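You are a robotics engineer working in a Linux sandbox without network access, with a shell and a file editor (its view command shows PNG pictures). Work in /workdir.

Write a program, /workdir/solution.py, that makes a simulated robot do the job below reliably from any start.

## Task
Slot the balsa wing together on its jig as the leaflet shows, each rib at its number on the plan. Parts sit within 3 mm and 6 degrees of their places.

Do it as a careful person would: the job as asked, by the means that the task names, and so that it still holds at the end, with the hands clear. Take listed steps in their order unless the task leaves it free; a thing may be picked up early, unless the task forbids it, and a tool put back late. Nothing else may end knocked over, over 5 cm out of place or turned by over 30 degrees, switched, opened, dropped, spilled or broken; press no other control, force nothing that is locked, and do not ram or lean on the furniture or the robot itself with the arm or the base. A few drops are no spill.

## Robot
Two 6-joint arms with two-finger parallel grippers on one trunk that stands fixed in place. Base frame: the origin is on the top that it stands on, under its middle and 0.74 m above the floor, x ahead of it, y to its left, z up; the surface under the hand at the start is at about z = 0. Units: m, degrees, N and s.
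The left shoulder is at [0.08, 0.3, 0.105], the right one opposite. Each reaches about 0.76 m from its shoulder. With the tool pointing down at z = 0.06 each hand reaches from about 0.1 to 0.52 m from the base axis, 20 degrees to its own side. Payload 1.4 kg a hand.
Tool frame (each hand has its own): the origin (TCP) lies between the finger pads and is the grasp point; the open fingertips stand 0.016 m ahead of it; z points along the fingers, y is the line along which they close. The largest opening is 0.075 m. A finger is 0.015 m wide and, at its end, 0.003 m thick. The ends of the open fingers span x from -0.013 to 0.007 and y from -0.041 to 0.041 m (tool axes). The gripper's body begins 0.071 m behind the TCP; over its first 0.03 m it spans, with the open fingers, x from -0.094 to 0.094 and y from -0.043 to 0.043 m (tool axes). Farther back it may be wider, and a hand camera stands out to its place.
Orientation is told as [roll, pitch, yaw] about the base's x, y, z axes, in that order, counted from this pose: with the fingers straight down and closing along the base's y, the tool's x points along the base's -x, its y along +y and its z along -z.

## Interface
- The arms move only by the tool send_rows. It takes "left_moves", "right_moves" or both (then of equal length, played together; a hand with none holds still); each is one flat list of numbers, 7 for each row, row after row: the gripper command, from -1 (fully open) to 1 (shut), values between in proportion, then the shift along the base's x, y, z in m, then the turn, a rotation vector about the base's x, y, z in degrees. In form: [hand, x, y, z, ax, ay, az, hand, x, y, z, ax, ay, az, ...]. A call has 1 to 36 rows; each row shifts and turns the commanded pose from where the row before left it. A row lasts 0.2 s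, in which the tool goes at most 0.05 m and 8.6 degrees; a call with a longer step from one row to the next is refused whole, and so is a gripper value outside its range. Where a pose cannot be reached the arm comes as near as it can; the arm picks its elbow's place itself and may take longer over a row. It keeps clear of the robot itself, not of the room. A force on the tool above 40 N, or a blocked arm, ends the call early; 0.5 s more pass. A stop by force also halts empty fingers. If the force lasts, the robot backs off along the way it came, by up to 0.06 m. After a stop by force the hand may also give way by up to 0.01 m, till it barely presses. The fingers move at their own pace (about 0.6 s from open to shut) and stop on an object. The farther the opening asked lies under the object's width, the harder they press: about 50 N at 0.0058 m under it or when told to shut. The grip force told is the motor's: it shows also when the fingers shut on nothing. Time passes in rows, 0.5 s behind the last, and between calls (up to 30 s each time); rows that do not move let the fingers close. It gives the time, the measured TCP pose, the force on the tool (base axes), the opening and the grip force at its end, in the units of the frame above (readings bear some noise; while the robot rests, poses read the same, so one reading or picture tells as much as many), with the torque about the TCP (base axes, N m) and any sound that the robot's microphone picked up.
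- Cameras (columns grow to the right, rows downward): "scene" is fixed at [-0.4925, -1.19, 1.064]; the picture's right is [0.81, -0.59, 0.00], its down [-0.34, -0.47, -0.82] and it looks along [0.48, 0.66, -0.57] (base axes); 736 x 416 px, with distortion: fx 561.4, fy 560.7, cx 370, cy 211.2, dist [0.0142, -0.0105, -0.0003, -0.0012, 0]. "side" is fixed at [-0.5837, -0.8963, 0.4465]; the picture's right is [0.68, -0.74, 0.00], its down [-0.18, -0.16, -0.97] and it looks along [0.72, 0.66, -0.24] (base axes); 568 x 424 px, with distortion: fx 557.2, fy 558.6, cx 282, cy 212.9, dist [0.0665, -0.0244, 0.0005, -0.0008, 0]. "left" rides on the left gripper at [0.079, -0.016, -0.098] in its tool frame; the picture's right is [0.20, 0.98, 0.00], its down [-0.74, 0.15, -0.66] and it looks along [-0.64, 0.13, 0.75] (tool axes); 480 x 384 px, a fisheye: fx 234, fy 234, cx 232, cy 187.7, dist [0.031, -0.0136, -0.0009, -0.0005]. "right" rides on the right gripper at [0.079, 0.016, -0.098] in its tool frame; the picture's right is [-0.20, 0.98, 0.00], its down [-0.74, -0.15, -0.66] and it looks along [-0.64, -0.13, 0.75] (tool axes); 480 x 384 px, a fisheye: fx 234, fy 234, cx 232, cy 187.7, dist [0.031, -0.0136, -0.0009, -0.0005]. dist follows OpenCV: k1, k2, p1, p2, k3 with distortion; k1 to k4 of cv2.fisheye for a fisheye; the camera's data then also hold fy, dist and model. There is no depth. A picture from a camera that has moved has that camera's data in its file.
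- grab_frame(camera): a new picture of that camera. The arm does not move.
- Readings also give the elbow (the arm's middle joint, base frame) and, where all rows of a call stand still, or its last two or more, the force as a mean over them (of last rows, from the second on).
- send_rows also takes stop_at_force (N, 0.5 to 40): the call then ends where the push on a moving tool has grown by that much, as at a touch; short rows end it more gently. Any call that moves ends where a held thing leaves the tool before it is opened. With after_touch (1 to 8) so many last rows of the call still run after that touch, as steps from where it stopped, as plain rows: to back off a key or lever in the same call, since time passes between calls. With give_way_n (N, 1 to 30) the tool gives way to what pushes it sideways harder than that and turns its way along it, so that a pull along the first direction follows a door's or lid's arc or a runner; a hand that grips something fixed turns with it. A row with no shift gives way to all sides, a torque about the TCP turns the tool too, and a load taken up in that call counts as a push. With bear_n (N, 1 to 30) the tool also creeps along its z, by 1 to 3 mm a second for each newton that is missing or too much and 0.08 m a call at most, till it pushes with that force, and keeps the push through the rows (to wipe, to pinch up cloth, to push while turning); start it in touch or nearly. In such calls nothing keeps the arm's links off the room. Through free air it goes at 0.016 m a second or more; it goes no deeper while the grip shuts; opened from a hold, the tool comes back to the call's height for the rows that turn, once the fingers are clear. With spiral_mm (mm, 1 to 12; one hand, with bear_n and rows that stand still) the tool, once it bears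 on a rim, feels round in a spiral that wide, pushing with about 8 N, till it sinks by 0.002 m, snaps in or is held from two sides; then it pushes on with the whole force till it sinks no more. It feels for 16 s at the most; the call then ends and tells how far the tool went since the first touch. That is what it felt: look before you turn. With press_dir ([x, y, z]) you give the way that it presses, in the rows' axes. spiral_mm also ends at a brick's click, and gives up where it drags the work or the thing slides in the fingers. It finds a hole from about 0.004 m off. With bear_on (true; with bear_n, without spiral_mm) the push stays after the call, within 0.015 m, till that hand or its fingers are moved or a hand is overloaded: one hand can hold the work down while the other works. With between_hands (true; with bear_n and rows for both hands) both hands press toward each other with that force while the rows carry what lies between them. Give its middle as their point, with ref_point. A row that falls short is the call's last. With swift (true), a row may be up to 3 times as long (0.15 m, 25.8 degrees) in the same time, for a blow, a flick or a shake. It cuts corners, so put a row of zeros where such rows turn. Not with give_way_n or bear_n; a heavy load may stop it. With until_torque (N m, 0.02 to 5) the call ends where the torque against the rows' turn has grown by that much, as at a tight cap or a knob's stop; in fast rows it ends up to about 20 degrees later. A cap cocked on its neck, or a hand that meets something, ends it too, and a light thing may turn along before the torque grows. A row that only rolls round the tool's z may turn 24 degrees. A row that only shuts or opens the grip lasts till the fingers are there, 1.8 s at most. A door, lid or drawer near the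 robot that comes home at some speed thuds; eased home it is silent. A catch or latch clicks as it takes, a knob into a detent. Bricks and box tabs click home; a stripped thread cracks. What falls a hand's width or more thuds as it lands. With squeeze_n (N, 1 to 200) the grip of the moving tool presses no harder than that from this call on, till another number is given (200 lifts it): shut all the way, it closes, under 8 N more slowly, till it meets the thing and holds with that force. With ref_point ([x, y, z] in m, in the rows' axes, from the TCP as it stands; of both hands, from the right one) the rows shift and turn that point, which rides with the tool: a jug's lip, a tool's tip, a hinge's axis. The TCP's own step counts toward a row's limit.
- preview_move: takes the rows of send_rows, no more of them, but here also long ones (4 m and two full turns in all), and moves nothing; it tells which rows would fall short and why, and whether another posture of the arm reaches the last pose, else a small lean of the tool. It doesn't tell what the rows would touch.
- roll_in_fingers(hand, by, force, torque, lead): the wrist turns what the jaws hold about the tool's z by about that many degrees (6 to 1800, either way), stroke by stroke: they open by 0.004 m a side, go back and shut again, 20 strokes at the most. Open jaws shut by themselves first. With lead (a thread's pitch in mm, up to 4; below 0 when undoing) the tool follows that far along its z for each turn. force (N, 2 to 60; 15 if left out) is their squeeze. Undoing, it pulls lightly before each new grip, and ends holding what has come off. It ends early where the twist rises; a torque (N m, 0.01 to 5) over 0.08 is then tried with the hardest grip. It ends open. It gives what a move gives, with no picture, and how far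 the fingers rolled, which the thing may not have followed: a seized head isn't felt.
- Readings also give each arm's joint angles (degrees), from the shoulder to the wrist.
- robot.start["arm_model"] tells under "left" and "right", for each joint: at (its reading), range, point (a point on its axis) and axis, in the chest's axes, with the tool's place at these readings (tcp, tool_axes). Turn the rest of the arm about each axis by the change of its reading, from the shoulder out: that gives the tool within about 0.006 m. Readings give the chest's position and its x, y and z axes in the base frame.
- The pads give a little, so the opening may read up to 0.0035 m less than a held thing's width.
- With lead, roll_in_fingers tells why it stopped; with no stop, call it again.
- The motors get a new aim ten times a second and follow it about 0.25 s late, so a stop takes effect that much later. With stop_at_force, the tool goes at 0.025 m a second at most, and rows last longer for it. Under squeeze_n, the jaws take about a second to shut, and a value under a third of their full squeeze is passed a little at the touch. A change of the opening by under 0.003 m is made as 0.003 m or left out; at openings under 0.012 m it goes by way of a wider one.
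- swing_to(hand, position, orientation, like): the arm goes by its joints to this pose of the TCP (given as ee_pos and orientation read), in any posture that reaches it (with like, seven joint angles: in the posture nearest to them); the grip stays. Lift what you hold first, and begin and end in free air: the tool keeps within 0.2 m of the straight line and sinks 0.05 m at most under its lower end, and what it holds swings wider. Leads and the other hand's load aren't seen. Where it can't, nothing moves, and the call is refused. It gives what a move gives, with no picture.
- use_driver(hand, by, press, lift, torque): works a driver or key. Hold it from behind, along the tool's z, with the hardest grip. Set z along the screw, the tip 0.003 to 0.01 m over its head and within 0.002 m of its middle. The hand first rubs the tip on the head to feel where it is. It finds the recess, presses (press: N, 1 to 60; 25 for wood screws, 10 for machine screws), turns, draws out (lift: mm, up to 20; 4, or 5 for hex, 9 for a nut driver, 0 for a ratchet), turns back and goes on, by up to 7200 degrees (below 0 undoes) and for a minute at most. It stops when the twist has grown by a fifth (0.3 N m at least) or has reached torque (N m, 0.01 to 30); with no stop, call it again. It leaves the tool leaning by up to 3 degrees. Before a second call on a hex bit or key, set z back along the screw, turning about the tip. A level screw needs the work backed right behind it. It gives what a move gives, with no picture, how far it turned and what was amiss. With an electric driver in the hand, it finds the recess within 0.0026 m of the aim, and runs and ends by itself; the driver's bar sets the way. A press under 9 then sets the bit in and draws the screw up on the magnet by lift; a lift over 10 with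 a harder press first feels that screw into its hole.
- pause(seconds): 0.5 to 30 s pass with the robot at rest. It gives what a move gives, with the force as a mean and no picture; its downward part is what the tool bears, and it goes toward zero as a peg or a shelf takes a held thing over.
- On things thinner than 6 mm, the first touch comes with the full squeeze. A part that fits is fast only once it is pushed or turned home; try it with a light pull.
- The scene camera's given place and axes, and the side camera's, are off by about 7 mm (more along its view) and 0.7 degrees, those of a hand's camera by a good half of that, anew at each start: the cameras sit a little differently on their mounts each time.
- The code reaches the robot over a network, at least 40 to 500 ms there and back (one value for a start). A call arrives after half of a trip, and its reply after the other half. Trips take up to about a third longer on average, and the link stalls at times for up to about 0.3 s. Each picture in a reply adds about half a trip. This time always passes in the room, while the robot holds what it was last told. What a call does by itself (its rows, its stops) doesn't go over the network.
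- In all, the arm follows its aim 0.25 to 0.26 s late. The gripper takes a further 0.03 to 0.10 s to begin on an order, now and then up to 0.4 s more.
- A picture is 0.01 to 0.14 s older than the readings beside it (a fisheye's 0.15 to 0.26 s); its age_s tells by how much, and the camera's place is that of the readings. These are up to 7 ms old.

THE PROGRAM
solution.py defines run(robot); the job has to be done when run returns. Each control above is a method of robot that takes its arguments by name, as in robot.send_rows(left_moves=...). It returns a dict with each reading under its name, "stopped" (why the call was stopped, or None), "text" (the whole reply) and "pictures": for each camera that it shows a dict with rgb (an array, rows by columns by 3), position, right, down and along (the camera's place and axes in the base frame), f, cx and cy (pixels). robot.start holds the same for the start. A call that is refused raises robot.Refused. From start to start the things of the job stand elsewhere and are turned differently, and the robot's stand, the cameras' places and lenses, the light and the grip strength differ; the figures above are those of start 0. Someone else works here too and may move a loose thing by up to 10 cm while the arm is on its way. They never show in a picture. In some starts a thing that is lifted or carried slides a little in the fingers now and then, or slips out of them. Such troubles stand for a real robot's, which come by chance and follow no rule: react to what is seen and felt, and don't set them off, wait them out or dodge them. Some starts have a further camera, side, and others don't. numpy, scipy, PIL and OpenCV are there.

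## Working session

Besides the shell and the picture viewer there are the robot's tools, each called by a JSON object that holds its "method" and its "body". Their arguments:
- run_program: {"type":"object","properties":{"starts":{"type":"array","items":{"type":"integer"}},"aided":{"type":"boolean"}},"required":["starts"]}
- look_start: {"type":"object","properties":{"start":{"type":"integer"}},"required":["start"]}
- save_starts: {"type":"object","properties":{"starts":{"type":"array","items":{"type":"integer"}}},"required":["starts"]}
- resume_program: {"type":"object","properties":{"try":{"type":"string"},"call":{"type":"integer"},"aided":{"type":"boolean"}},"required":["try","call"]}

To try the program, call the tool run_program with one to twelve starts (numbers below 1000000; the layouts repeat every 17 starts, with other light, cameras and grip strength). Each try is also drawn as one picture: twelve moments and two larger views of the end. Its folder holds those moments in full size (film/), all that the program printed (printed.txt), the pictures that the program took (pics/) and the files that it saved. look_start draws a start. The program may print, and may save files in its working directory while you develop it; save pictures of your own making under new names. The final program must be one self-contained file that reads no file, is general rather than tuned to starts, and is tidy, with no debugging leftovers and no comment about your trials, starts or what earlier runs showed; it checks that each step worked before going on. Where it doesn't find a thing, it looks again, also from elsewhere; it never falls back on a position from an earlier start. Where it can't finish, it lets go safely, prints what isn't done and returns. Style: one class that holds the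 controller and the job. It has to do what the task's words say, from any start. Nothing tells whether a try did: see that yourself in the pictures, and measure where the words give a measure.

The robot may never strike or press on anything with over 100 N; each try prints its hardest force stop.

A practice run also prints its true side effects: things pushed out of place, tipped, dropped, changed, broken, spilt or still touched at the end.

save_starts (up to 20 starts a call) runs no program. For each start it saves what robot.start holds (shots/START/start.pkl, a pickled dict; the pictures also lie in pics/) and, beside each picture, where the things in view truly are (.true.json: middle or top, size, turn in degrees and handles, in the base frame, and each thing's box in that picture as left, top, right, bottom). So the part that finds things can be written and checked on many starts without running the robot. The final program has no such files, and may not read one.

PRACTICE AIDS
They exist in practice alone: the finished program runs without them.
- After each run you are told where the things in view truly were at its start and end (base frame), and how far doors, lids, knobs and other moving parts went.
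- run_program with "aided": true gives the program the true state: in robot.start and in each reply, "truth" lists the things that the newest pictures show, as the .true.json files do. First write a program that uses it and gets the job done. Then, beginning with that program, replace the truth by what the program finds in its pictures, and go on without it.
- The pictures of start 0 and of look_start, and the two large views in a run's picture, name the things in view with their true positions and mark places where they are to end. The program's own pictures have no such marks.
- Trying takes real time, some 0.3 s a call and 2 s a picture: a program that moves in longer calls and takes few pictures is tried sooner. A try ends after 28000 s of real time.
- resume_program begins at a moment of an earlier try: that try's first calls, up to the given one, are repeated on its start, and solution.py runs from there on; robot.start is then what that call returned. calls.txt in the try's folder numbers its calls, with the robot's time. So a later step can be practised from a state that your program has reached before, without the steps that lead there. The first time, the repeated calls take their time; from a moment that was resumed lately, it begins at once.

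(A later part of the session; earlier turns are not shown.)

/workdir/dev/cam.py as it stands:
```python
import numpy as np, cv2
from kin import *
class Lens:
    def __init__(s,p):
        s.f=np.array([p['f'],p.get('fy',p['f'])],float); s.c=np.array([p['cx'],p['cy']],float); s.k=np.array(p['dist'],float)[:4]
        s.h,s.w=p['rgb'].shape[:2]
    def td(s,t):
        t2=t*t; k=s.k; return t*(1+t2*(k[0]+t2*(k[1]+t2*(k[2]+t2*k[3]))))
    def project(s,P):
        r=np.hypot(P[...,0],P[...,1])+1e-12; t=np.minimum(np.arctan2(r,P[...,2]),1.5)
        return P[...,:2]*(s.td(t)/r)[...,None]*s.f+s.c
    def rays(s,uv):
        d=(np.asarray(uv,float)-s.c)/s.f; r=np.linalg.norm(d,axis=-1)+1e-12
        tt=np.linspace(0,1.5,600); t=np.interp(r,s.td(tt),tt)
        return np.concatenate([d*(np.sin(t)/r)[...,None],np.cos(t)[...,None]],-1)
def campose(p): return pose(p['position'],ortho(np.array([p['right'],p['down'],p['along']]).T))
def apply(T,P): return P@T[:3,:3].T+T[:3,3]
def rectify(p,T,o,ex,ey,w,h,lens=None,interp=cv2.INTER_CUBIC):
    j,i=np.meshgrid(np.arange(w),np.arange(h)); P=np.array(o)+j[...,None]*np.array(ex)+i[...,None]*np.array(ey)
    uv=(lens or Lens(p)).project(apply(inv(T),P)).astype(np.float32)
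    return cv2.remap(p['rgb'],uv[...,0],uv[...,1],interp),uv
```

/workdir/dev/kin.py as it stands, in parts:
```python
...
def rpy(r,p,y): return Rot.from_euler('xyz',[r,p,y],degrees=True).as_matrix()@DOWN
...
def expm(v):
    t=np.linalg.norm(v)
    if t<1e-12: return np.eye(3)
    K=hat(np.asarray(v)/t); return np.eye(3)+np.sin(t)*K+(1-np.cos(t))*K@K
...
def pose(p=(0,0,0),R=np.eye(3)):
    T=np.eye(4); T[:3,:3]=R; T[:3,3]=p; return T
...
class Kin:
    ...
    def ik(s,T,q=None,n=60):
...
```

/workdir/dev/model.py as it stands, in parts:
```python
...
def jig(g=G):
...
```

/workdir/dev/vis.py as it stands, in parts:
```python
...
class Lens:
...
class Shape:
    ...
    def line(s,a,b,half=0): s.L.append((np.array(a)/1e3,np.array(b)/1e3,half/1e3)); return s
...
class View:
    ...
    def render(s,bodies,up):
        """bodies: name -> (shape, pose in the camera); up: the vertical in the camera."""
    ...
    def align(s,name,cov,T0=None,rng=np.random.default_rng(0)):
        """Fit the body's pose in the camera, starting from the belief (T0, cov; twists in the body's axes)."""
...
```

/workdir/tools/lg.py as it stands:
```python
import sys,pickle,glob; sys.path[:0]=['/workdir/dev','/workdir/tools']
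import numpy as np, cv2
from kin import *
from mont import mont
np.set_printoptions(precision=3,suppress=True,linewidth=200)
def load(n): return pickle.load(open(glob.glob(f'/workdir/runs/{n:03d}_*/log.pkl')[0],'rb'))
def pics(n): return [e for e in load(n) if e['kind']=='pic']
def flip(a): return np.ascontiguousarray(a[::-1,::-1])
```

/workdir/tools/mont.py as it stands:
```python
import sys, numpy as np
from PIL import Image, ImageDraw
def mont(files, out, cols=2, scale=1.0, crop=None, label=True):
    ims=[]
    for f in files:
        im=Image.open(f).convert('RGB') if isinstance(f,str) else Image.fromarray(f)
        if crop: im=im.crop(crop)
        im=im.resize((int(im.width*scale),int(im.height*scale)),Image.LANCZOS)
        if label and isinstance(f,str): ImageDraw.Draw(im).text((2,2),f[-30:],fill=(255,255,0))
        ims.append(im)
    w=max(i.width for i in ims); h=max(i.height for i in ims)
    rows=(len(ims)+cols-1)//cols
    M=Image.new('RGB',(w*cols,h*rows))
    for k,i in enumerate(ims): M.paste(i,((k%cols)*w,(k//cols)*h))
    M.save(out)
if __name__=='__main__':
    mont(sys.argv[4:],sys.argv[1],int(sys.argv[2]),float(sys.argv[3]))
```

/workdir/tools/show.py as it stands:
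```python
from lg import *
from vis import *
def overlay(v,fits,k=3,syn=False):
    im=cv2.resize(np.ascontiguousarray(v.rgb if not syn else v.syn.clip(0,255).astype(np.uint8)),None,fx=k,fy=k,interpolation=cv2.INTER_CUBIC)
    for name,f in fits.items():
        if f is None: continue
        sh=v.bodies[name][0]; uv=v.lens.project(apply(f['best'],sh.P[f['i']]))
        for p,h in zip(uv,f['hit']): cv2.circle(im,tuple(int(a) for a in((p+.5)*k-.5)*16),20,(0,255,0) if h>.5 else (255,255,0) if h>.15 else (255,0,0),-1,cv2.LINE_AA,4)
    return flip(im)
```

```bash
cd /workdir && cat dev/plan0.py; cat > /tmp/a.py <<'E'
import sys; sys.path.insert(0,'/workdir/tools')
from lg import *
S=pickle.load(open('shots/3/start.pkl','rb'))
for h in('left','right'):
    print(S['arm_model'][h])
    K=Kin(S,h); sg=1 if h=='left' else -1
    for yaw in(-90,0,90):
        q,ok=K.ik(pose([.35,.31*sg,.04],rpy(0,0,yaw))); print(h,yaw,ok,np.degrees(q))
for n in range(17):
    S=pickle.load(open(f'shots/{n}/start.pkl','rb')); print(n,S['chest position'],S['left_ee_pos'],S['right_ee_pos'],S['left_orientation'],S['right_orientation'],list(S['pictures']))
E
python /tmp/a.py; cat runs/002_start3/printed.txt runs/003_start3/printed.txt
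```

```text
import numpy as np, cv2
from cam import *
from scipy.optimize import least_squares
# jig frame (mm): origin on main spar line at rib 5, z=0 on the table
G0=dict(bx0=-55,bx1=135,by0=-210,by1=190,xr=46,ms=2.5,rs=2,rw=1.5,le1=-32,le9=-32,ler=4,te1=98,te9=62,tew=22)
def lines(g):
    Z=12; L=[]
    c=[(g['bx0'],g['by0']),(g['bx1'],g['by0']),(g['bx1'],g['by1']),(g['bx0'],g['by1'])]
    for i in range(4): L.append((c[i],c[(i+1)%4],0))
    for k in range(9):
        y=160-40*k
        for s in(-1,1): L.append(((-25,y+s*g['rw']),(95-4.5*k,y+s*g['rw']),1))
    for s in(-1,1):
        L.append(((s*g['ms'],160),(s*g['ms'],-170),1)); L.append(((g['xr']+s*g['rs'],160),(g['xr']+s*g['rs'],-170),1))
        L.append(((g['le1']+s*g['ler'],160),(g['le9']+s*g['ler'],-160),1))
    L.append(((g['te1'],160),(g['te9'],-160),1)); L.append(((g['te1']+g['tew'],160),(g['te9']+g['tew'],-160),1))
    A=np.array([[*a,Z] for a,b,k in L])/1e3;B=np.array([[*b,Z] for a,b,k in L])/1e3
    return A,B,np.array([k for a,b,k in L])
A,B,KIND=lines(G0)
IDX=[];TT=[]
for i in range(len(A)):
    n=int(np.linalg.norm(B[i]-A[i])/0.005); IDX+=[i]*n; TT+=list((np.arange(n)+.5)/n)
IDX=np.array(IDX);TT=np.array(TT)
def pts(g):
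    A,B,_=lines(g); d=(B-A)[IDX]; return A[IDX]+d*TT[:,None],d/np.linalg.norm(d,axis=1)[:,None]
def search(p,T,g,rng,kinds):
    lens=Lens(p); P,D=pts(g); Ti=inv(T)
    uv=lens.project(apply(Ti,P)); t=lens.project(apply(Ti,P+D*1e-3))-uv; t/=np.linalg.norm(t,axis=1)[:,None]+1e-9
    n=np.c_[t[:,1],-t[:,0]]
    im=cv2.GaussianBlur(p['rgb'].astype(np.float32),(0,0),0.6)
    ss=np.arange(-rng-3,rng+3.01,0.5); tt=np.arange(-3,3.1,1)
    q=(uv[:,None,None]+n[:,None,None]*ss[None,:,None,None]+t[:,None,None]*tt[None,None,:,None]).astype(np.float32)
    pr=cv2.remap(im,q[...,0].reshape(len(P),-1),q[...,1].reshape(len(P),-1),cv2.INTER_CUBIC).reshape(len(P),len(ss),len(tt),3).mean(2)
    r=pr[...,0]; white=np.percentile(p['rgb'].min(2),97)
    k=KIND[IDX]; m=len(ss)
    a,b,c=r[:,2:m-10],r[:,10:m-2],r[:,6:m-6]
    edge=(r[:,8:m-4]-r[:,4:m-8])/white*((r[:,12:]>0.6*white)&(r[:,:-12]<0.7*r[:,12:])&(pr[:,:-12].max(2)>12))
    ridge=((a+b)/2-c)/white*((np.minimum(r[:,12:],r[:,:-12])>0.6*white)&(np.abs(a-b)<0.08*white))
    sc=np.where(k[:,None]==0,edge,ridge); j=sc.argmax(1); ii=np.arange(len(P)); jj=np.clip(j,1,sc.shape[1]-2)
    y0,y1,y2=sc[ii,jj-1],sc[ii,jj],sc[ii,jj+1]
    off=ss[6:m-6][jj]+0.25*(y0-y2)/np.minimum(y0-2*y1+y2,-1e-9)
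    ok=(j==jj)&(y1>np.where(k==0,0.1,0.025))&(y0>0)&(y2>0)&np.isin(k,kinds)&(np.linalg.norm(uv-lens.c,axis=1)<240)&(uv.min(1)>5)&(uv[:,0]<lens.w-5)
    return np.nonzero(ok)[0],(uv+n*off[:,None])[ok],n[ok]
def bump(T,x): return T@pose(x[:3],expm(x[3:]))
def fit(p,T,g,sched=((30,[0]),(12,[0]),(5,[0]),(3,[0]),(2,[0,1]),(1.5,[0,1]))):
    lens=Lens(p); P,_=pts(g); T0=T
    for rng,kinds in sched:
        i,uv,n=search(p,T,g,rng,kinds)
        def res(x):
            Tn=bump(T,x); D=inv(T0)@Tn
            return np.r_[((lens.project(apply(inv(Tn),P[i]))-uv)*n).sum(1),D[:3,3]/0.01,logm(D[:3,:3])/0.05]
        r=least_squares(res,np.zeros(6),loss='soft_l1',f_scale=rng/6,x_scale=[.001]*3+[.01]*3)
        r=least_squares(res,r.x,loss='cauchy',f_scale=max(.3,rng/10),x_scale=[.001]*3+[.01]*3); T=bump(T,r.x)
    return T,(i,uv,n),r.fun[:-6]
{'at': [0.24, 24.61, 0.0, 76.15, 78.75, 89.61, 0.61], 'range': [[-148.0, 173.0], [-88.0, 118.0], [0.0, 0.0], [2.0, 175.0], [-88.0, 88.0], [2.0, 178.0], [-118.0, 118.0]], 'point': [[0.06, 0.3, -0.0409], [0.08, 0.2999, 0.0], [0.08, 0.2999, 0.0], [0.1899, 0.2994, 0.2401], [0.4418, 0.2984, 0.2533], [0.482, 0.2982, 0.1797], [0.4428, 0.2981, 0.144]], 'axis': [[0.0, 0.0, -1.0], [0.0042, 1.0, 0.0], [0.0, 0.0, 0.0], [0.0042, 1.0, 0.0], [0.0042, 1.0, 0.0], [1.0, -0.0042, 0.0087], [-0.0087, 0.0069, 0.9999]], 'slides': [False, False, False, False, False, False, False], 'tcp': [0.3999, 0.297, 0.0126], 'tool_axes': [[-0.9999, -0.0063, -0.0086], [-0.0063, 1.0, -0.007], [0.0087, -0.0069, -0.9999]]}
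left -90 True [  6.688   7.583 116.213  56.213  90.002 -83.305]
left 0 True [ -1.71   16.33  105.463  58.215  90.004  -1.702]
left 90 True [-10.566   8.245 115.45   56.316  90.005  79.441]
{'at': [0.27, 24.84, 0.0, 72.86, 81.92, 89.52, 0.62], 'range': [[-148.0, 173.0], [-88.0, 118.0], [0.0, 0.0], [2.0, 175.0], [-88.0, 88.0], [2.0, 178.0], [-118.0, 118.0]], 'point': [[0.06, -0.3, -0.0409], [0.08, -0.2999, 0.0], [0.08, -0.2999, 0.0], [0.1909, -0.2994, 0.2396], [0.4417, -0.2982, 0.2662], [0.4817, -0.298, 0.1925], [0.4425, -0.2979, 0.157]], 'axis': [[0.0, 0.0, 1.0], [-0.0047, 1.0, 0.0], [0.0, 0.0, 0.0], [-0.0047, 1.0, 0.0], [-0.0047, 1.0, 0.0], [-1.0, -0.0047, -0.0066], [0.0066, 0.0084, -0.9999]], 'slides': [False, False, False, False, False, False, False], 'tcp': [0.3993, -0.2966, 0.0257], 'tool_axes': [[-1.0, 0.0062, -0.0065], [0.0062, 0.9999, 0.0084], [0.0066, 0.0084, -0.9999]]}
right -90 True [-10.562   8.239 115.47   56.29   90.001  79.432]
right 0 True [ -1.703  16.332 105.472  58.195  89.998  -1.71 ]
right 90 True [  6.702   7.584 116.226  56.192  89.998 -83.305]
0 [0.0001, 0.0, 0.105] [0.3991, 0.297, 0.1211] [0.3995, -0.2968, 0.1307] [-0.5, -0.5, 0.6] [0.5, -0.4, -0.4] ['scene', 'right', 'left', 'side']
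1 [-0.0001, -0.0, 0.1049] [0.3991, 0.2962, 0.1302] [0.3993, -0.2967, 0.1307] [-0.5, -0.4, 0.5] [0.5, -0.4, -0.6] ['scene', 'right', 'left', 'side']
2 [-0.0002, 0.0002, 0.105] [0.3972, 0.2967, 0.1319] [0.3996, -0.2966, 0.1305] [-0.5, 0.1, 0.5] [0.6, -0.4, -0.5] ['scene', 'right', 'left', 'side']
3 [0.0001, 0.0, 0.105] [0.3998, 0.297, 0.1176] [0.3994, -0.2967, 0.1306] [-0.4, -0.5, 0.4] [0.5, -0.4, -0.4] ['scene', 'right', 'left', 'side']
4 [-0.0, 0.0001, 0.105] [0.397, 0.297, 0.1314] [0.3997, -0.2969, 0.1306] [-0.4, 0.1, 0.6] [0.6, -0.4, -0.5] ['scene', 'right', 'left', 'side']
5 [-0.0, 0.0, 0.105] [0.3993, 0.2961, 0.1246] [0.3999, -0.297, 0.1307] [-0.6, -0.5, 0.4] [0.5, -0.5, -0.4] ['scene', 'right', 'left', 'side']
6 [0.0001, -0.0, 0.105] [0.3993, 0.2966, 0.1307] [0.399, -0.2967, 0.1307] [-0.5, -0.4, 0.4] [0.4, -0.3, -0.4] ['scene', 'right', 'left', 'side']
7 [0.0001, -0.0002, 0.1049] [0.3996, 0.2964, 0.132] [0.3993, -0.2968, 0.131] [-0.4, -0.4, 0.5] [0.4, -0.3, -0.6] ['scene', 'right', 'left', 'side']
8 [-0.0, 0.0, 0.1049] [0.3995, 0.2968, 0.1302] [0.3993, -0.2968, 0.1308] [-0.4, -0.4, 0.4] [0.5, -0.4, -0.5] ['scene', 'right', 'left', 'side']
9 [0.0001, -0.0002, 0.1051] [0.3996, 0.2968, 0.1256] [0.3996, -0.297, 0.1307] [-0.4, -0.5, 0.5] [0.4, -0.5, -0.3] ['scene', 'right', 'left', 'side']
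10 [0.0, -0.0001, 0.105] [0.3994, 0.2962, 0.1303] [0.3992, -0.2963, 0.1307] [-0.6, -0.4, 0.4] [0.5, -0.4, -0.4] ['scene', 'right', 'left', 'side']
11 [0.0, -0.0001, 0.105] [0.3994, 0.2964, 0.1357] [0.3995, -0.2969, 0.1308] [-0.6, -0.4, 0.5] [0.5, -0.4, -0.5] ['scene', 'right', 'left', 'side']
12 [-0.0002, -0.0, 0.105] [0.3993, 0.2967, 0.1335] [0.3996, -0.2964, 0.1305] [-0.4, -0.4, 0.5] [0.5, -0.4, -0.4] ['scene', 'right', 'left', 'side']
13 [0.0, 0.0, 0.105] [0.3995, 0.2962, 0.1109] [0.3999, -0.2971, 0.1306] [-0.5, -0.5, 0.5] [0.5, -0.5, -0.2] ['scene', 'right', 'left', 'side']
14 [0.0001, 0.0, 0.1051] [0.3988, 0.2966, 0.1307] [0.3997, -0.2963, 0.1308] [-0.6, -0.4, 0.5] [0.5, -0.5, -0.5] ['scene', 'right', 'left', 'side']
15 [-0.0002, 0.0, 0.1048] [0.3993, 0.2968, 0.1301] [0.3991, -0.2968, 0.1305] [-0.4, -0.3, 0.3] [0.4, -0.3, -0.5] ['scene', 'right', 'left', 'side']
16 [0.0001, 0.0001, 0.1051] [0.3999, 0.2965, 0.1303] [0.3999, -0.2973, 0.1305] [-0.5, -0.4, 0.4] [0.4, -0.5, -0.5] ['scene', 'right', 'left', 'side']
go right [0.35, -0.25, 0.16] [0, 0, 0] -> [0.3519, -0.2501, 0.159] [0.5, 0.0, 0.5] [4.9, 0.7, 1.1] [8.3, 15.4, 0.0, 79.3, 85.2, 89.5, 7.8] None [] 1.6 1.0
time_s: 1.6
left_ee_pos: [0.3999, 0.2968, 0.1177]
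left_orientation: [-0.4, -0.5, 0.4]
left_contact_force: [-0.1, -0.6, 0.0]
left_mean force: [0.21, -0.43, 0.39]
left_ft_torque: [0.04, 0.01, 0.05]
left_finger_gap: 0.075
left_finger_force: 0.0
left_joint angles: [0.3, 24.6, 0.0, 76.1, 78.7, 89.6, 0.6]
left_elbow: [0.1901, 0.2988, 0.3448]
right_ee_pos: [0.3519, -0.2501, 0.159]
right_orientation: [0.5, 0.0, 0.5]
right_contact_force: [4.9, 0.7, 1.1]
right_mean force: [2.86, 0.55, 1.37]
right_ft_torque: [0.03, -0.03, 0.02]
right_finger_gap: 0.075
right_finger_force: 0.0
right_joint angles: [8.3, 15.4, 0.0, 79.3, 85.2, 89.5, 7.8]
right_elbow: [0.1491, -0.2869, 0.36]
right joints allow a turn about the tool's z of: [110.0, -130.0]
chest position: [0.0001, 0.0, 0.105]
chest axes: [[1.0, 0.0, 0.0], [0.0, 1.0, 0.0], [0.0, 0.0, 1.0]]
pic right 0.83 None
taken
{'stopped': None, 'taken': '', 'truth': [{'name': 'number one rib', 'centre': [0.388, -0.329, 0.018], 'size': [0.003, 0.143, 0.024], 'yaw': 180.0, 'tilt': 0, 'foot_top_z': [0.006, 0.03]}, {'name': 'number two rib', 'centre': [0.289, -0.326, 0.018], 'size': [0.003, 0.138, 0.024], 'yaw': -180.0, 'tilt': 0, 'foot_top_z': [0.006, 0.03]}, {'name': 'number three rib', 'centre': [0.454, -0.324, 0.018], 'size': [0.003, 0.134, 0.024], 'yaw': 180.0, 'tilt': 0, 'foot_top_z': [0.006, 0.03]}, {'name': 'number four rib', 'centre': [0.223, -0.322, 0.018], 'size': [0.003, 0.13, 0.024], 'yaw': -180.0, 'tilt': 0, 'foot_top_z': [0.006, 0.03]}, {'name': 'number five rib', 'centre': [0.355, -0.32, 0.018], 'size': [0.003, 0.125, 0.024], 'yaw': -180.0, 'tilt': 0, 'foot_top_z': [0.006, 0.03]}, {'name': 'number six rib', 'centre': [0.487, -0.317, 0.018], 'size': [0.003, 0.12, 0.024], 'yaw': -180.0, 'tilt': 0, 'foot_top_z': [0.006, 0.03]}, {'name': 'number seven rib', 'centre': [0.256, -0.315, 0.018],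 'size': [0.003, 0.116, 0.024], 'yaw': -180.0, 'tilt': 0, 'foot_top_z': [0.006, 0.03]}, {'name': 'number eight rib', 'centre': [0.421, -0.313, 0.018], 'size': [0.003, 0.112, 0.024], 'yaw': -180.0, 'tilt': 0, 'foot_top_z': [0.006, 0.03]}, {'name': 'number nine rib', 'centre': [0.322, -0.311, 0.018], 'size': [0.003, 0.107, 0.024], 'yaw': -180.0, 'tilt': 0, 'foot_top_z': [0.006, 0.03]}, {'name': 'main spar', 'centre': [0.381, 0.222, 0.019], 'size': [0.343, 0.005, 0.014], 'yaw': 0.0, 'tilt': 0, 'foot_top_z': [0.012, 0.026]}, {'name': 'rear spar', 'centre': [0.381, 0.254, 0.018], 'size': [0.343, 0.004, 0.011], 'yaw': 0.0, 'tilt': 0, 'foot_top_z': [0.012, 0.023]}, {'name': 'trailing edge strip', 'centre': [0.38, 0.372, 0.016], 'size': [0.33, 0.059, 0.007], 'yaw': 6.0, 'tilt': 0, 'foot_top_z': [0.012, 0.019]}, {'name': 'leading edge dowel', 'centre': [0.383, 0.286, 0.016], 'size': [0.33, 0.008, 0.008], 'yaw': 0.0, 'tilt': 0, 'foot_top_z': [0.012, 0.02]}, {'name': 'top spar', 'centre': [0.383, 0.32, 0.016], 'size': [0.33, 0.006, 0.008], 'yaw': 0.0, 'tilt': 0, 'foot_top_z': [0.012, 0.02]}, {'name': 'wing tip block', 'centre': [0.452, -0.12, 0.008], 'size': [0.031, 0.123, 0.016], 'yaw': 4.0, 'tilt': 0, 'foot_top_z': [0.0, 0.016]}, {'name': 'black gear', 'centre': [0.343, -0.51, 0.019], 'size': [0.026, 0.026, 0.009], 'yaw': -90.0, 'tilt': 0, 'foot_top_z': [0.014, 0.023]}]}
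go right [0.33, -0.1, 0.18] [0, 0, 0] -> [0.3399, -0.1734, 0.1683] [0.7, -0.3, 0.6] [0.3, -0.2, 1.5] [21.2, 17.5, 0.0, 74.4, 87.6, 89.5, 20.5] None [] 3.3 0.65
pic right 0.7 None
go right [0.33, 0.0, 0.18] [0, 0, 0] -> [0.3392, -0.1501, 0.1669] [0.5, -0.5, 0.6] [2.1, 0.3, 1.9] [24.8, 19.2, 0.0, 72.4, 87.7, 89.8, 24.3] None [] 4.5 0.47
pic right 0.65 None
go right [0.4, 0.0, 0.26] [0, -45, 0] -> [0.4074, -0.1513, 0.2443] [0.7, -44.8, -0.6] [1.6, -0.2, -0.1] [29.4, -1.6, 0.0, 86.8, 53.9, 110.0, 22.2] None [] 7.2 1.26
pic right 1.12 None
go right [0.46, 0.12, 0.17] [0, -40, 0] -> [0.4681, -0.0312, 0.1563] [0.4, -40.3, 0.3] [-2.7, -2.9, -1.3] [38.6, 26.1, 0.0, 70.6, 49.4, 113.3, 31.0] None [] 9.7 1.06
pic right 0.83 None
go right [0.46, 0.04, 0.17] [0, -40, 0] -> [0.4681, -0.1136, 0.1534] [-0.3, -40.0, -0.2] [3.4, 3.4, 0.9] [29.3, 15.0, 0.0, 86.7, 42.3, 108.7, 23.5] None [] 11.5 0.8
pic right 0.75 None
go right [0.46, -0.04, 0.17] [0, -40, 0] -> [0.4671, -0.1923, 0.1553] [-0.1, -40.0, -0.4] [3.7, 1.1, 2.5] [18.0, 7.2, 0.0, 96.2, 38.2, 101.7, 14.2] None [] 13.4 0.89
pic right 0.99 None
go right [0.46, -0.12, 0.17] [0, -40, 0] -> [0.468, -0.2726, 0.1556] [0.1, -39.9, -0.5] [2.6, 1.2, 1.6] [4.8, 3.6, 0.0, 100.3, 36.4, 93.3, 4.0] None [] 15.2 1.11
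pic right 0.81 None
go right [0.5, -0.12, 0.25] [0, -40, 0] -> [0.5097, -0.2719, 0.2379] [0.2, -41.1, -0.5] [-4.7, -0.3, -4.3] [4.3, 15.3, 0.0, 68.0, 55.7, 92.9, 3.6] None [] 17.1 0.81
pic right 0.81 None
go right [0.5, -0.04, 0.25] [0, -40, 0] -> [0.5092, -0.1904, 0.2384] [0.5, -41.0, 0.5] [-4.8, -1.1, -3.3] [16.0, 19.4, 0.0, 62.2, 58.4, 99.6, 11.8] None [] 18.9 0.95
pic right 0.95 None
go right [0.5, 0.04, 0.25] [0, -40, 0] -> [0.5088, -0.1107, 0.2377] [0.7, -40.8, 0.5] [-4.9, -2.7, -4.6] [26.6, 28.8, 0.0, 48.1, 65.1, 106.1, 20.3] None [] 20.8 1.15
pic right 0.75 None
go right [0.5, 0.12, 0.25] [0, -40, 0] -> [0.5094, -0.0466, 0.2374] [1.1, -41.4, 0.4] [-0.5, -1.4, 0.1] [33.8, 46.9, 0.0, 16.1, 80.1, 110.4, 26.1] None [] 22.2 0.9
pic right 0.78 None
pic scene 0.76 None
go right [0.35, 0.1, 0.2] [0, 0, 0] -> [0.4774, -0.0554, 0.221] [-0.2, -32.9, 0.5] [0.6, 1.0, -0.5] [33.9, 45.4, 0.0, 19.2, 87.1, 107.6, 29.1] None [] 23.7 0.51
go right [0.35, 0.1, 0.07] [0, 0, 0] -> [0.4716, -0.0576, 0.0902] [-0.6, -31.8, 0.6] [4.3, 3.8, 0.7] [34.0, 29.6, 0.0, 77.3, 46.0, 107.4, 29.3] None [] 25.7 1.05
pic right 0.74 None
go right [0.35, 0.0, 0.07] [0, 0, 0] -> [0.4724, -0.1571, 0.0901] [0.0, -31.7, -0.5] [3.9, 1.9, 1.4] [21.6, 18.4, 0.0, 93.7, 38.1, 101.4, 19.0] None [] 27.7 1.01
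pic right 1.01 None
go right [0.35, -0.1, 0.07] [0, 0, 0] -> [0.4714, -0.2569, 0.0904] [0.1, -31.6, -0.6] [3.8, 0.8, 0.9] [6.8, 12.5, 0.0, 101.4, 34.7, 93.7, 6.3] None [] 29.8 0.88
pic right 0.7 None
go right [0.35, -0.17, 0.07] [0, 0, 0] -> [0.4712, -0.3267, 0.0909] [0.3, -31.7, -0.6] [1.8, 0.0, 0.1] [-4.3, 12.1, 0.0, 101.9, 34.5, 87.8, -3.1] None [] 31.7 0.74
pic right 0.75 None
go right [0.24, -0.32, 0.07] [0, 0, 0] -> [0.3637, -0.477, 0.0932] [0.0, -32.2, -0.5] [2.3, -2.2, -0.3] [-35.0, 1.2, 0.0, 113.1, 38.2, 72.4, -30.2] None [] 34.3 1.48
pic right 1.22 None
go right [0.32, -0.32, 0.07] [0, 0, 0] -> [0.4427, -0.4735, 0.0928] [0.5, -32.5, 0.5] [-2.7, 1.3, -1.2] [-27.9, 15.1, 0.0, 97.4, 38.4, 74.8, -24.6] None [] 36.2 0.99
pic right 0.9 None
go right [0.4, -0.32, 0.07] [0, 0, 0] -> [0.525, -0.4743, 0.0946] [0.3, -32.9, 0.5] [-5.2, 2.3, -1.2] [-23.1, 31.5, 0.0, 74.1, 43.9, 77.1, -20.2] None [] 38.0 0.85
pic right 1.17 None
go right [0.48, -0.32, 0.07] [0, 0, 0] -> [0.6054, -0.4748, 0.0955] [0.3, -33.0, 0.5] [-7.2, 2.6, -2.7] [-19.7, 58.0, 0.0, 27.9, 62.8, 78.9, -17.2] None [] 39.9 0.77
pic right 1.0 None
go left [0.55, 0.3, 0.07] [0, 0, 0] -> [0.4951, 0.2974, 0.0887] [-0.4, -3.2, 0.5] [-5.9, -0.2, -1.5] [0.2, 49.0, 0.0, 42.7, 85.2, 89.7, 0.6] None [] 41.6 1.06
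pic left 0.8 None
go left [0.45, 0.3, 0.07] [0, 0, 0] -> [0.3828, 0.2975, 0.0892] [-0.3, 0.2, 0.2] [4.7, 0.1, 1.9] [0.2, 21.4, 0.0, 87.3, 71.5, 89.7, 0.5] None [] 43.6 1.15
pic left 0.78 None
go left [0.35, 0.3, 0.07] [0, 0, 0] -> [0.283, 0.2977, 0.0901] [-0.3, 0.1, 0.0] [3.0, -0.4, 0.4] [0.3, -0.4, 0.0, 113.0, 67.5, 89.7, 0.3] None [] 45.6 0.84
pic left 1.08 None
go left [0.27, 0.3, 0.07] [0, 0, 0] -> [0.206, 0.2971, 0.0902] [-0.3, -0.6, -0.3] [1.9, -0.3, 0.9] [0.7, -18.4, 0.0, 127.8, 70.1, 89.7, 0.4] None [] 47.7 1.26
pic left 0.78 None
unreachable right [0.28, -0.36, 0.07] [0, 0, -90]
unreachable right [0.42, -0.36, 0.07] [0, 0, -90]
unreachable left [0.26, 0.27, 0.07] [0, -25, 90]
unreachable left [0.38, 0.27, 0.07] [0, -25, 90]
unreachable left [0.48, 0.27, 0.07] [0, -25, 90]
```

```bash
cd /workdir && cat > /tmp/a.py <<E
import sys; sys.path.insert(0,'/workdir/tools')
from lg import *
P=pics(3)
mont([flip(P[i]['pic']['rgb']) for i in range(64,72)],'v/a.png',3,1.35)
for i in range(64,72):
    l=P[i]['last']; print(i,P[i]['cam'],l['right_ee_pos'],l['right_orientation'],l['right_finger_gap'],l['left_ee_pos'],l['left_orientation'],l['left_finger_gap'])
E
python /tmp/a.py
```

```text
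64 right [0.2733, -0.0417, 0.1869] [1.7, -42.9, 88.7] 0.075 [0.2986, 0.1227, 0.1294] [0.6, 0.2, -0.3] 0.075
65 right [0.2736, -0.0414, 0.1868] [1.5, -43.0, 89.0] 0.075 [0.2976, 0.1214, 0.1296] [0.5, 0.3, -0.4] 0.0147
66 left [0.2736, -0.0414, 0.1868] [1.5, -43.0, 89.0] 0.075 [0.2976, 0.1214, 0.1296] [0.5, 0.3, -0.4] 0.0147
67 right [0.2735, -0.0414, 0.1868] [1.5, -43.0, 89.0] 0.075 [0.2979, 0.1216, 0.1297] [0.5, 0.3, -0.3] 0.0
68 left [0.2735, -0.0414, 0.1868] [1.5, -43.0, 89.0] 0.075 [0.2979, 0.1216, 0.1297] [0.5, 0.3, -0.3] 0.0
69 right [0.2734, -0.0414, 0.1867] [1.5, -43.0, 89.0] 0.075 [0.2992, 0.121, 0.1297] [-0.2, 0.4, -89.1] 0.0
70 right [0.2734, -0.0414, 0.1867] [1.5, -43.0, 89.0] 0.075 [0.2994, 0.1212, 0.1299] [-0.1, 0.4, -89.4] 0.015
71 right [0.2734, -0.0414, 0.1867] [1.5, -43.0, 89.0] 0.075 [0.2989, 0.1211, 0.1295] [-0.2, 0.5, -89.6] 0.0745
```

View /workdir/v/a.png

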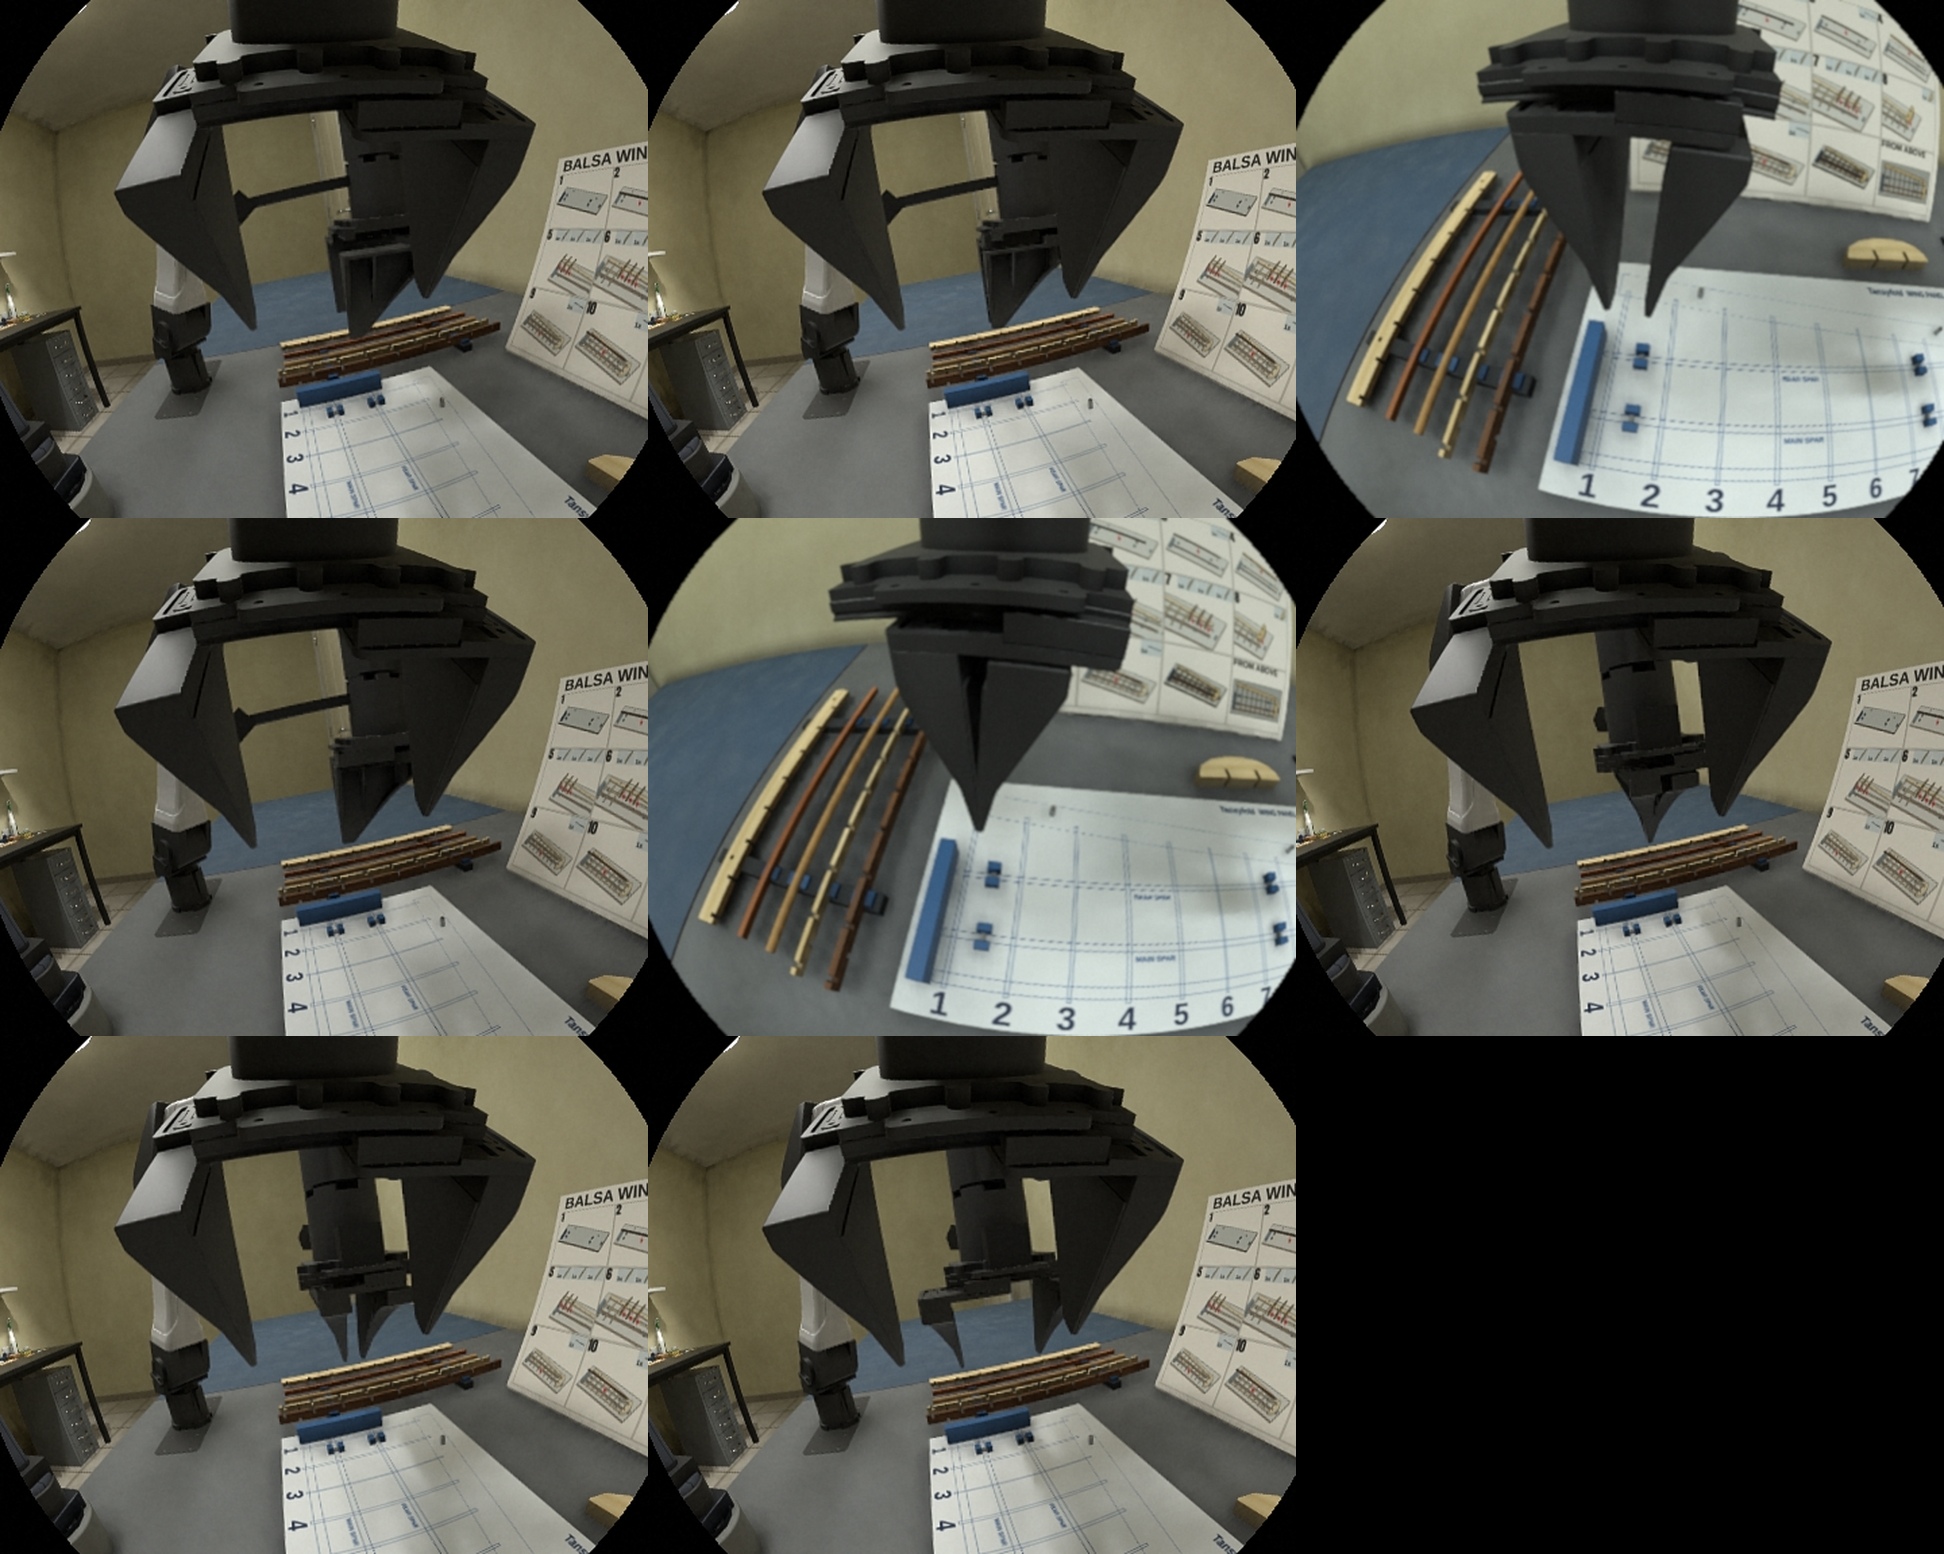

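```bash
cd /workdir && cat > /tmp/a.py <<'E'
import sys; sys.path.insert(0,'/workdir/tools')
from show import *
from model import *
T3,g,M,X,Q=pickle.load(open('/tmp/T3.pkl','rb')); J=jig(); W=pose([.2687,-.004,0],expm([0,0,np.radians(1.3)]))
out={}
for st in(3,11,12):
    Lg=pickle.load(open(f'runs/004_start{st}/log.pkl','rb')); K=Kin(Lg[0]['r'],'right'); rows=[]
    S=Lg[0]['r']; Xr=inv(pose(S['right_ee_pos'],rpy(*S['right_orientation'])))@campose(S['pictures']['right']); D=np.eye(4)
    for e in Lg[1:]:
        if e['kind']=='move': cmd=e['q']; continue
        p=e['pic']; lens=Lens(p); C=campose(p); v=View(p,lens,.9,cv2.dilate(M['right'].astype(np.uint8),np.ones((25,25))))
        A=inv(C@D)@W
        for sg in((1,.3) if not rows else (.3,)):
            v.render({'jig':(J,A)},A[:3,2]); f=v.align('jig',np.diag(np.array([.008]*3+[.04]*3)**2)*sg**2); A=f['best']
        Ct=W@inv(A)
        if not rows: D=inv(C)@Ct
        rows.append(np.degrees([cmd,K.ik(C@inv(Xr),cmd)[0],K.ik(Ct@inv(Xr),cmd)[0]]))
    out[st]=np.array(rows)
pickle.dump(out,open('/tmp/hy.pkl','wb'))
E
OMP_NUM_THREADS=1 python /tmp/a.py; cat > /tmp/b.py <<'E'
import pickle,numpy as np,cv2
o=pickle.load(open('/tmp/hy.pkl','rb')); im=np.full((900,1800,3),255,np.uint8)
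for r,(st,a) in enumerate(o.items()):
    for j in range(6):
        x=a[:,0,j]-a[:,1,j]; y=a[:,2,j]-a[:,1,j]; y=y-np.median(y); cx,cy=150+300*j,150+300*r; sx=500 if j==0 else 170
        cv2.line(im,(cx-140,cy),(cx+140,cy),(200,200,200)); cv2.line(im,(cx,cy-140),(cx,cy+140),(200,200,200))
        for k in range(len(x)):
            cv2.circle(im,(int(cx+x[k]*sx),int(cy-y[k]*280)),3,(0,0,255) if k<22 else (255,0,0),-1)
            if 0<k<22: cv2.line(im,(int(cx+x[k]*sx),int(cy-y[k]*280)),(int(cx+x[k-1]*sx),int(cy-y[k-1]*280)),(200,200,255))
cv2.imwrite('/workdir/v/a.png',im)
E
python /tmp/b.py
```

```text
(no output)
```

View /workdir/v/a.png

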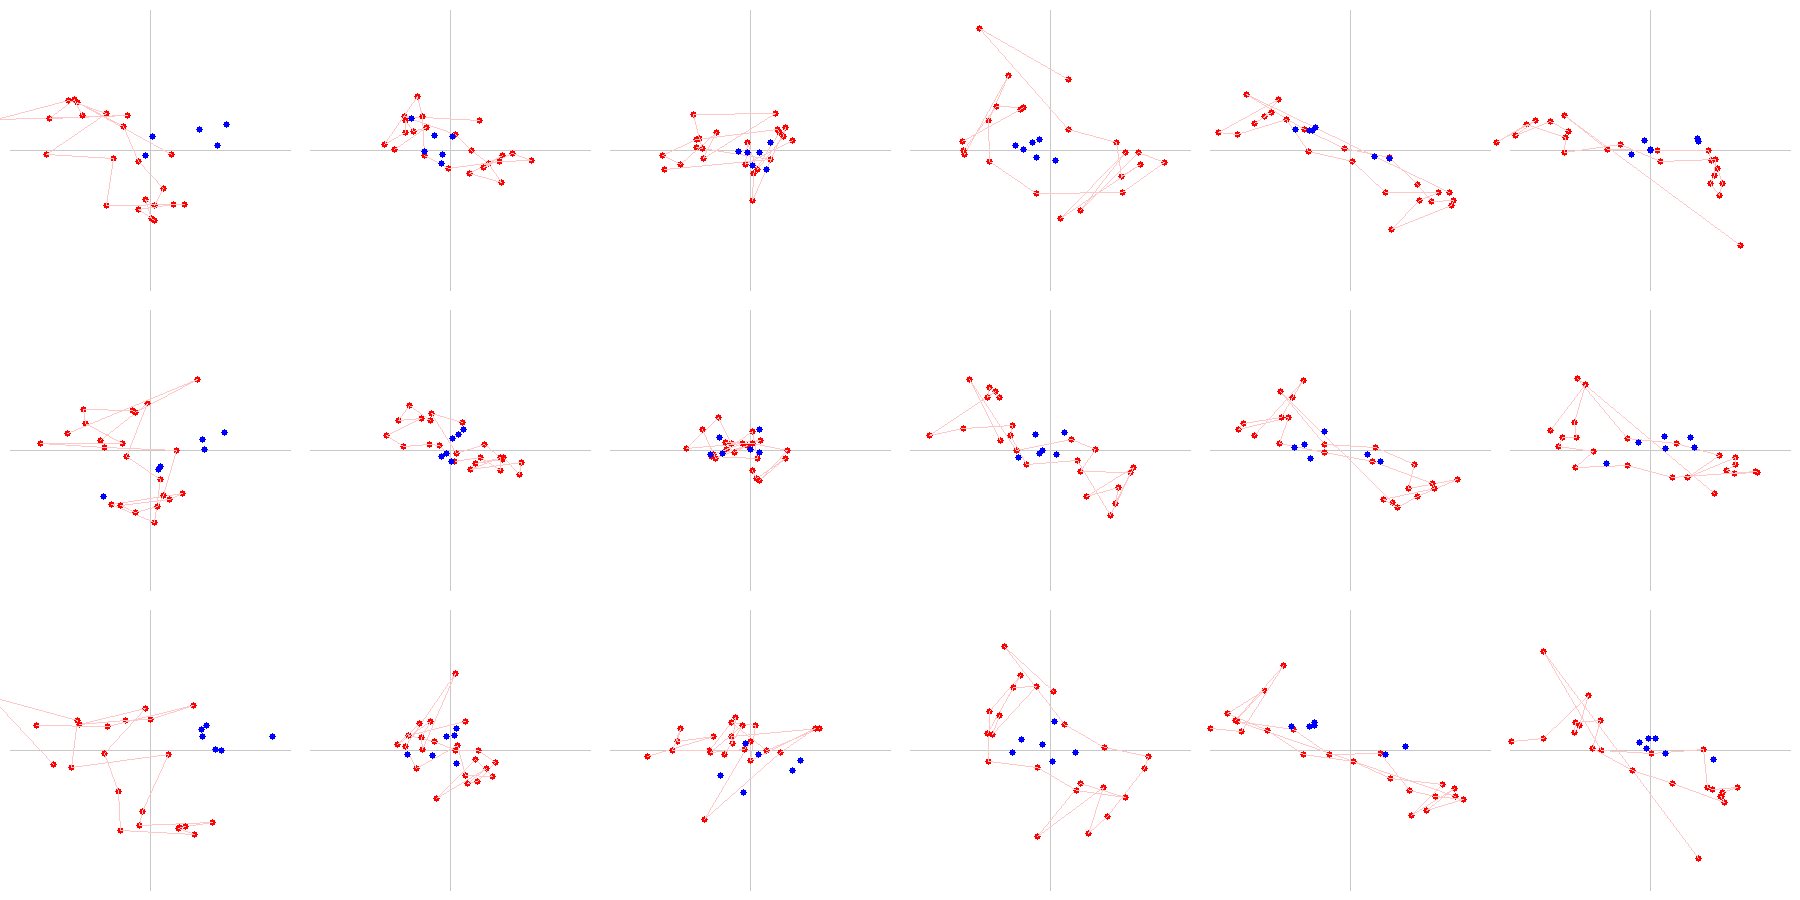

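```bash
cd /workdir && cat > /tmp/b.py <<'E'
import pickle,numpy as np,cv2
o=pickle.load(open('/tmp/hy.pkl','rb')); im=np.full((900,1800,3),255,np.uint8)
for r,(st,a) in enumerate(o.items()):
    for j in range(6):
        cx,cy=10+300*j,150+300*r
        cv2.line(im,(cx,cy),(cx+280,cy),(200,200,200))
        for col,y in(((0,0,255),a[:,2,j]-a[:,0,j]),((255,0,0),a[:,1,j]-a[:,0,j])):
            if col[2]: y=y-np.median(a[:,2,j]-a[:,1,j])
            p=np.c_[cx+np.arange(len(y))*10,cy-y*150].astype(np.int32); cv2.polylines(im,[p],False,col,1,cv2.LINE_AA)
            for q in p: cv2.circle(im,tuple(map(int,q)),2,col,-1)
cv2.imwrite('/workdir/v/a.png',im)
E
python /tmp/b.py; head -12 runs/004_start3/calls.txt | cut -c1-200
```

```text
1 2.2 s send_rows
2 2.4 s grab_frame
3 3.3 s send_rows
4 3.4 s grab_frame
5 4.3 s send_rows
6 4.4 s grab_frame
7 5.4 s send_rows
8 5.5 s grab_frame
9 6.4 s send_rows
10 6.5 s grab_frame
11 7.5 s send_rows
12 7.7 s grab_frame
```

View /workdir/v/a.png

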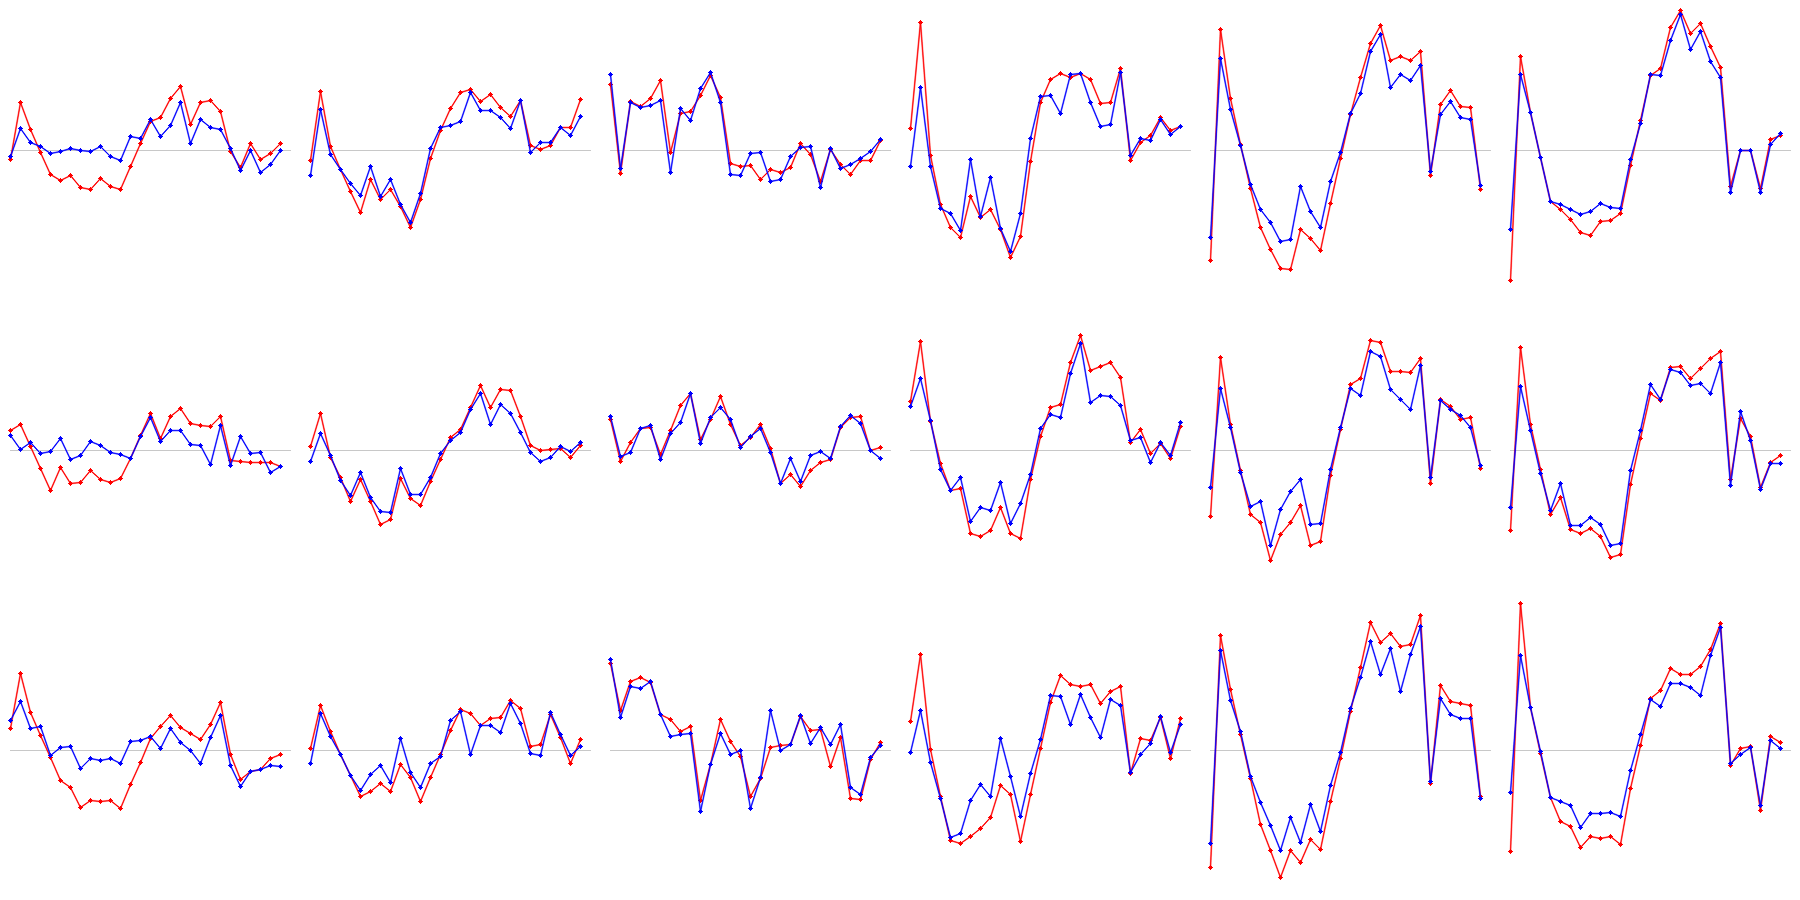

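```bash
cd /workdir && cat > /tmp/a.py <<E
import sys; sys.path.insert(0,'/workdir/tools')
from lg import *
ims=[]
for n in range(17):
    S=pickle.load(open(f'shots/{n}/start.pkl','rb'))
    ims.append(np.hstack([flip(S['pictures'][h]['rgb'][:290]) for h in('left','right')]))
mont(ims,'v/a.png',3,0.68)
E
python /tmp/a.py
```

```text
(no output)
```

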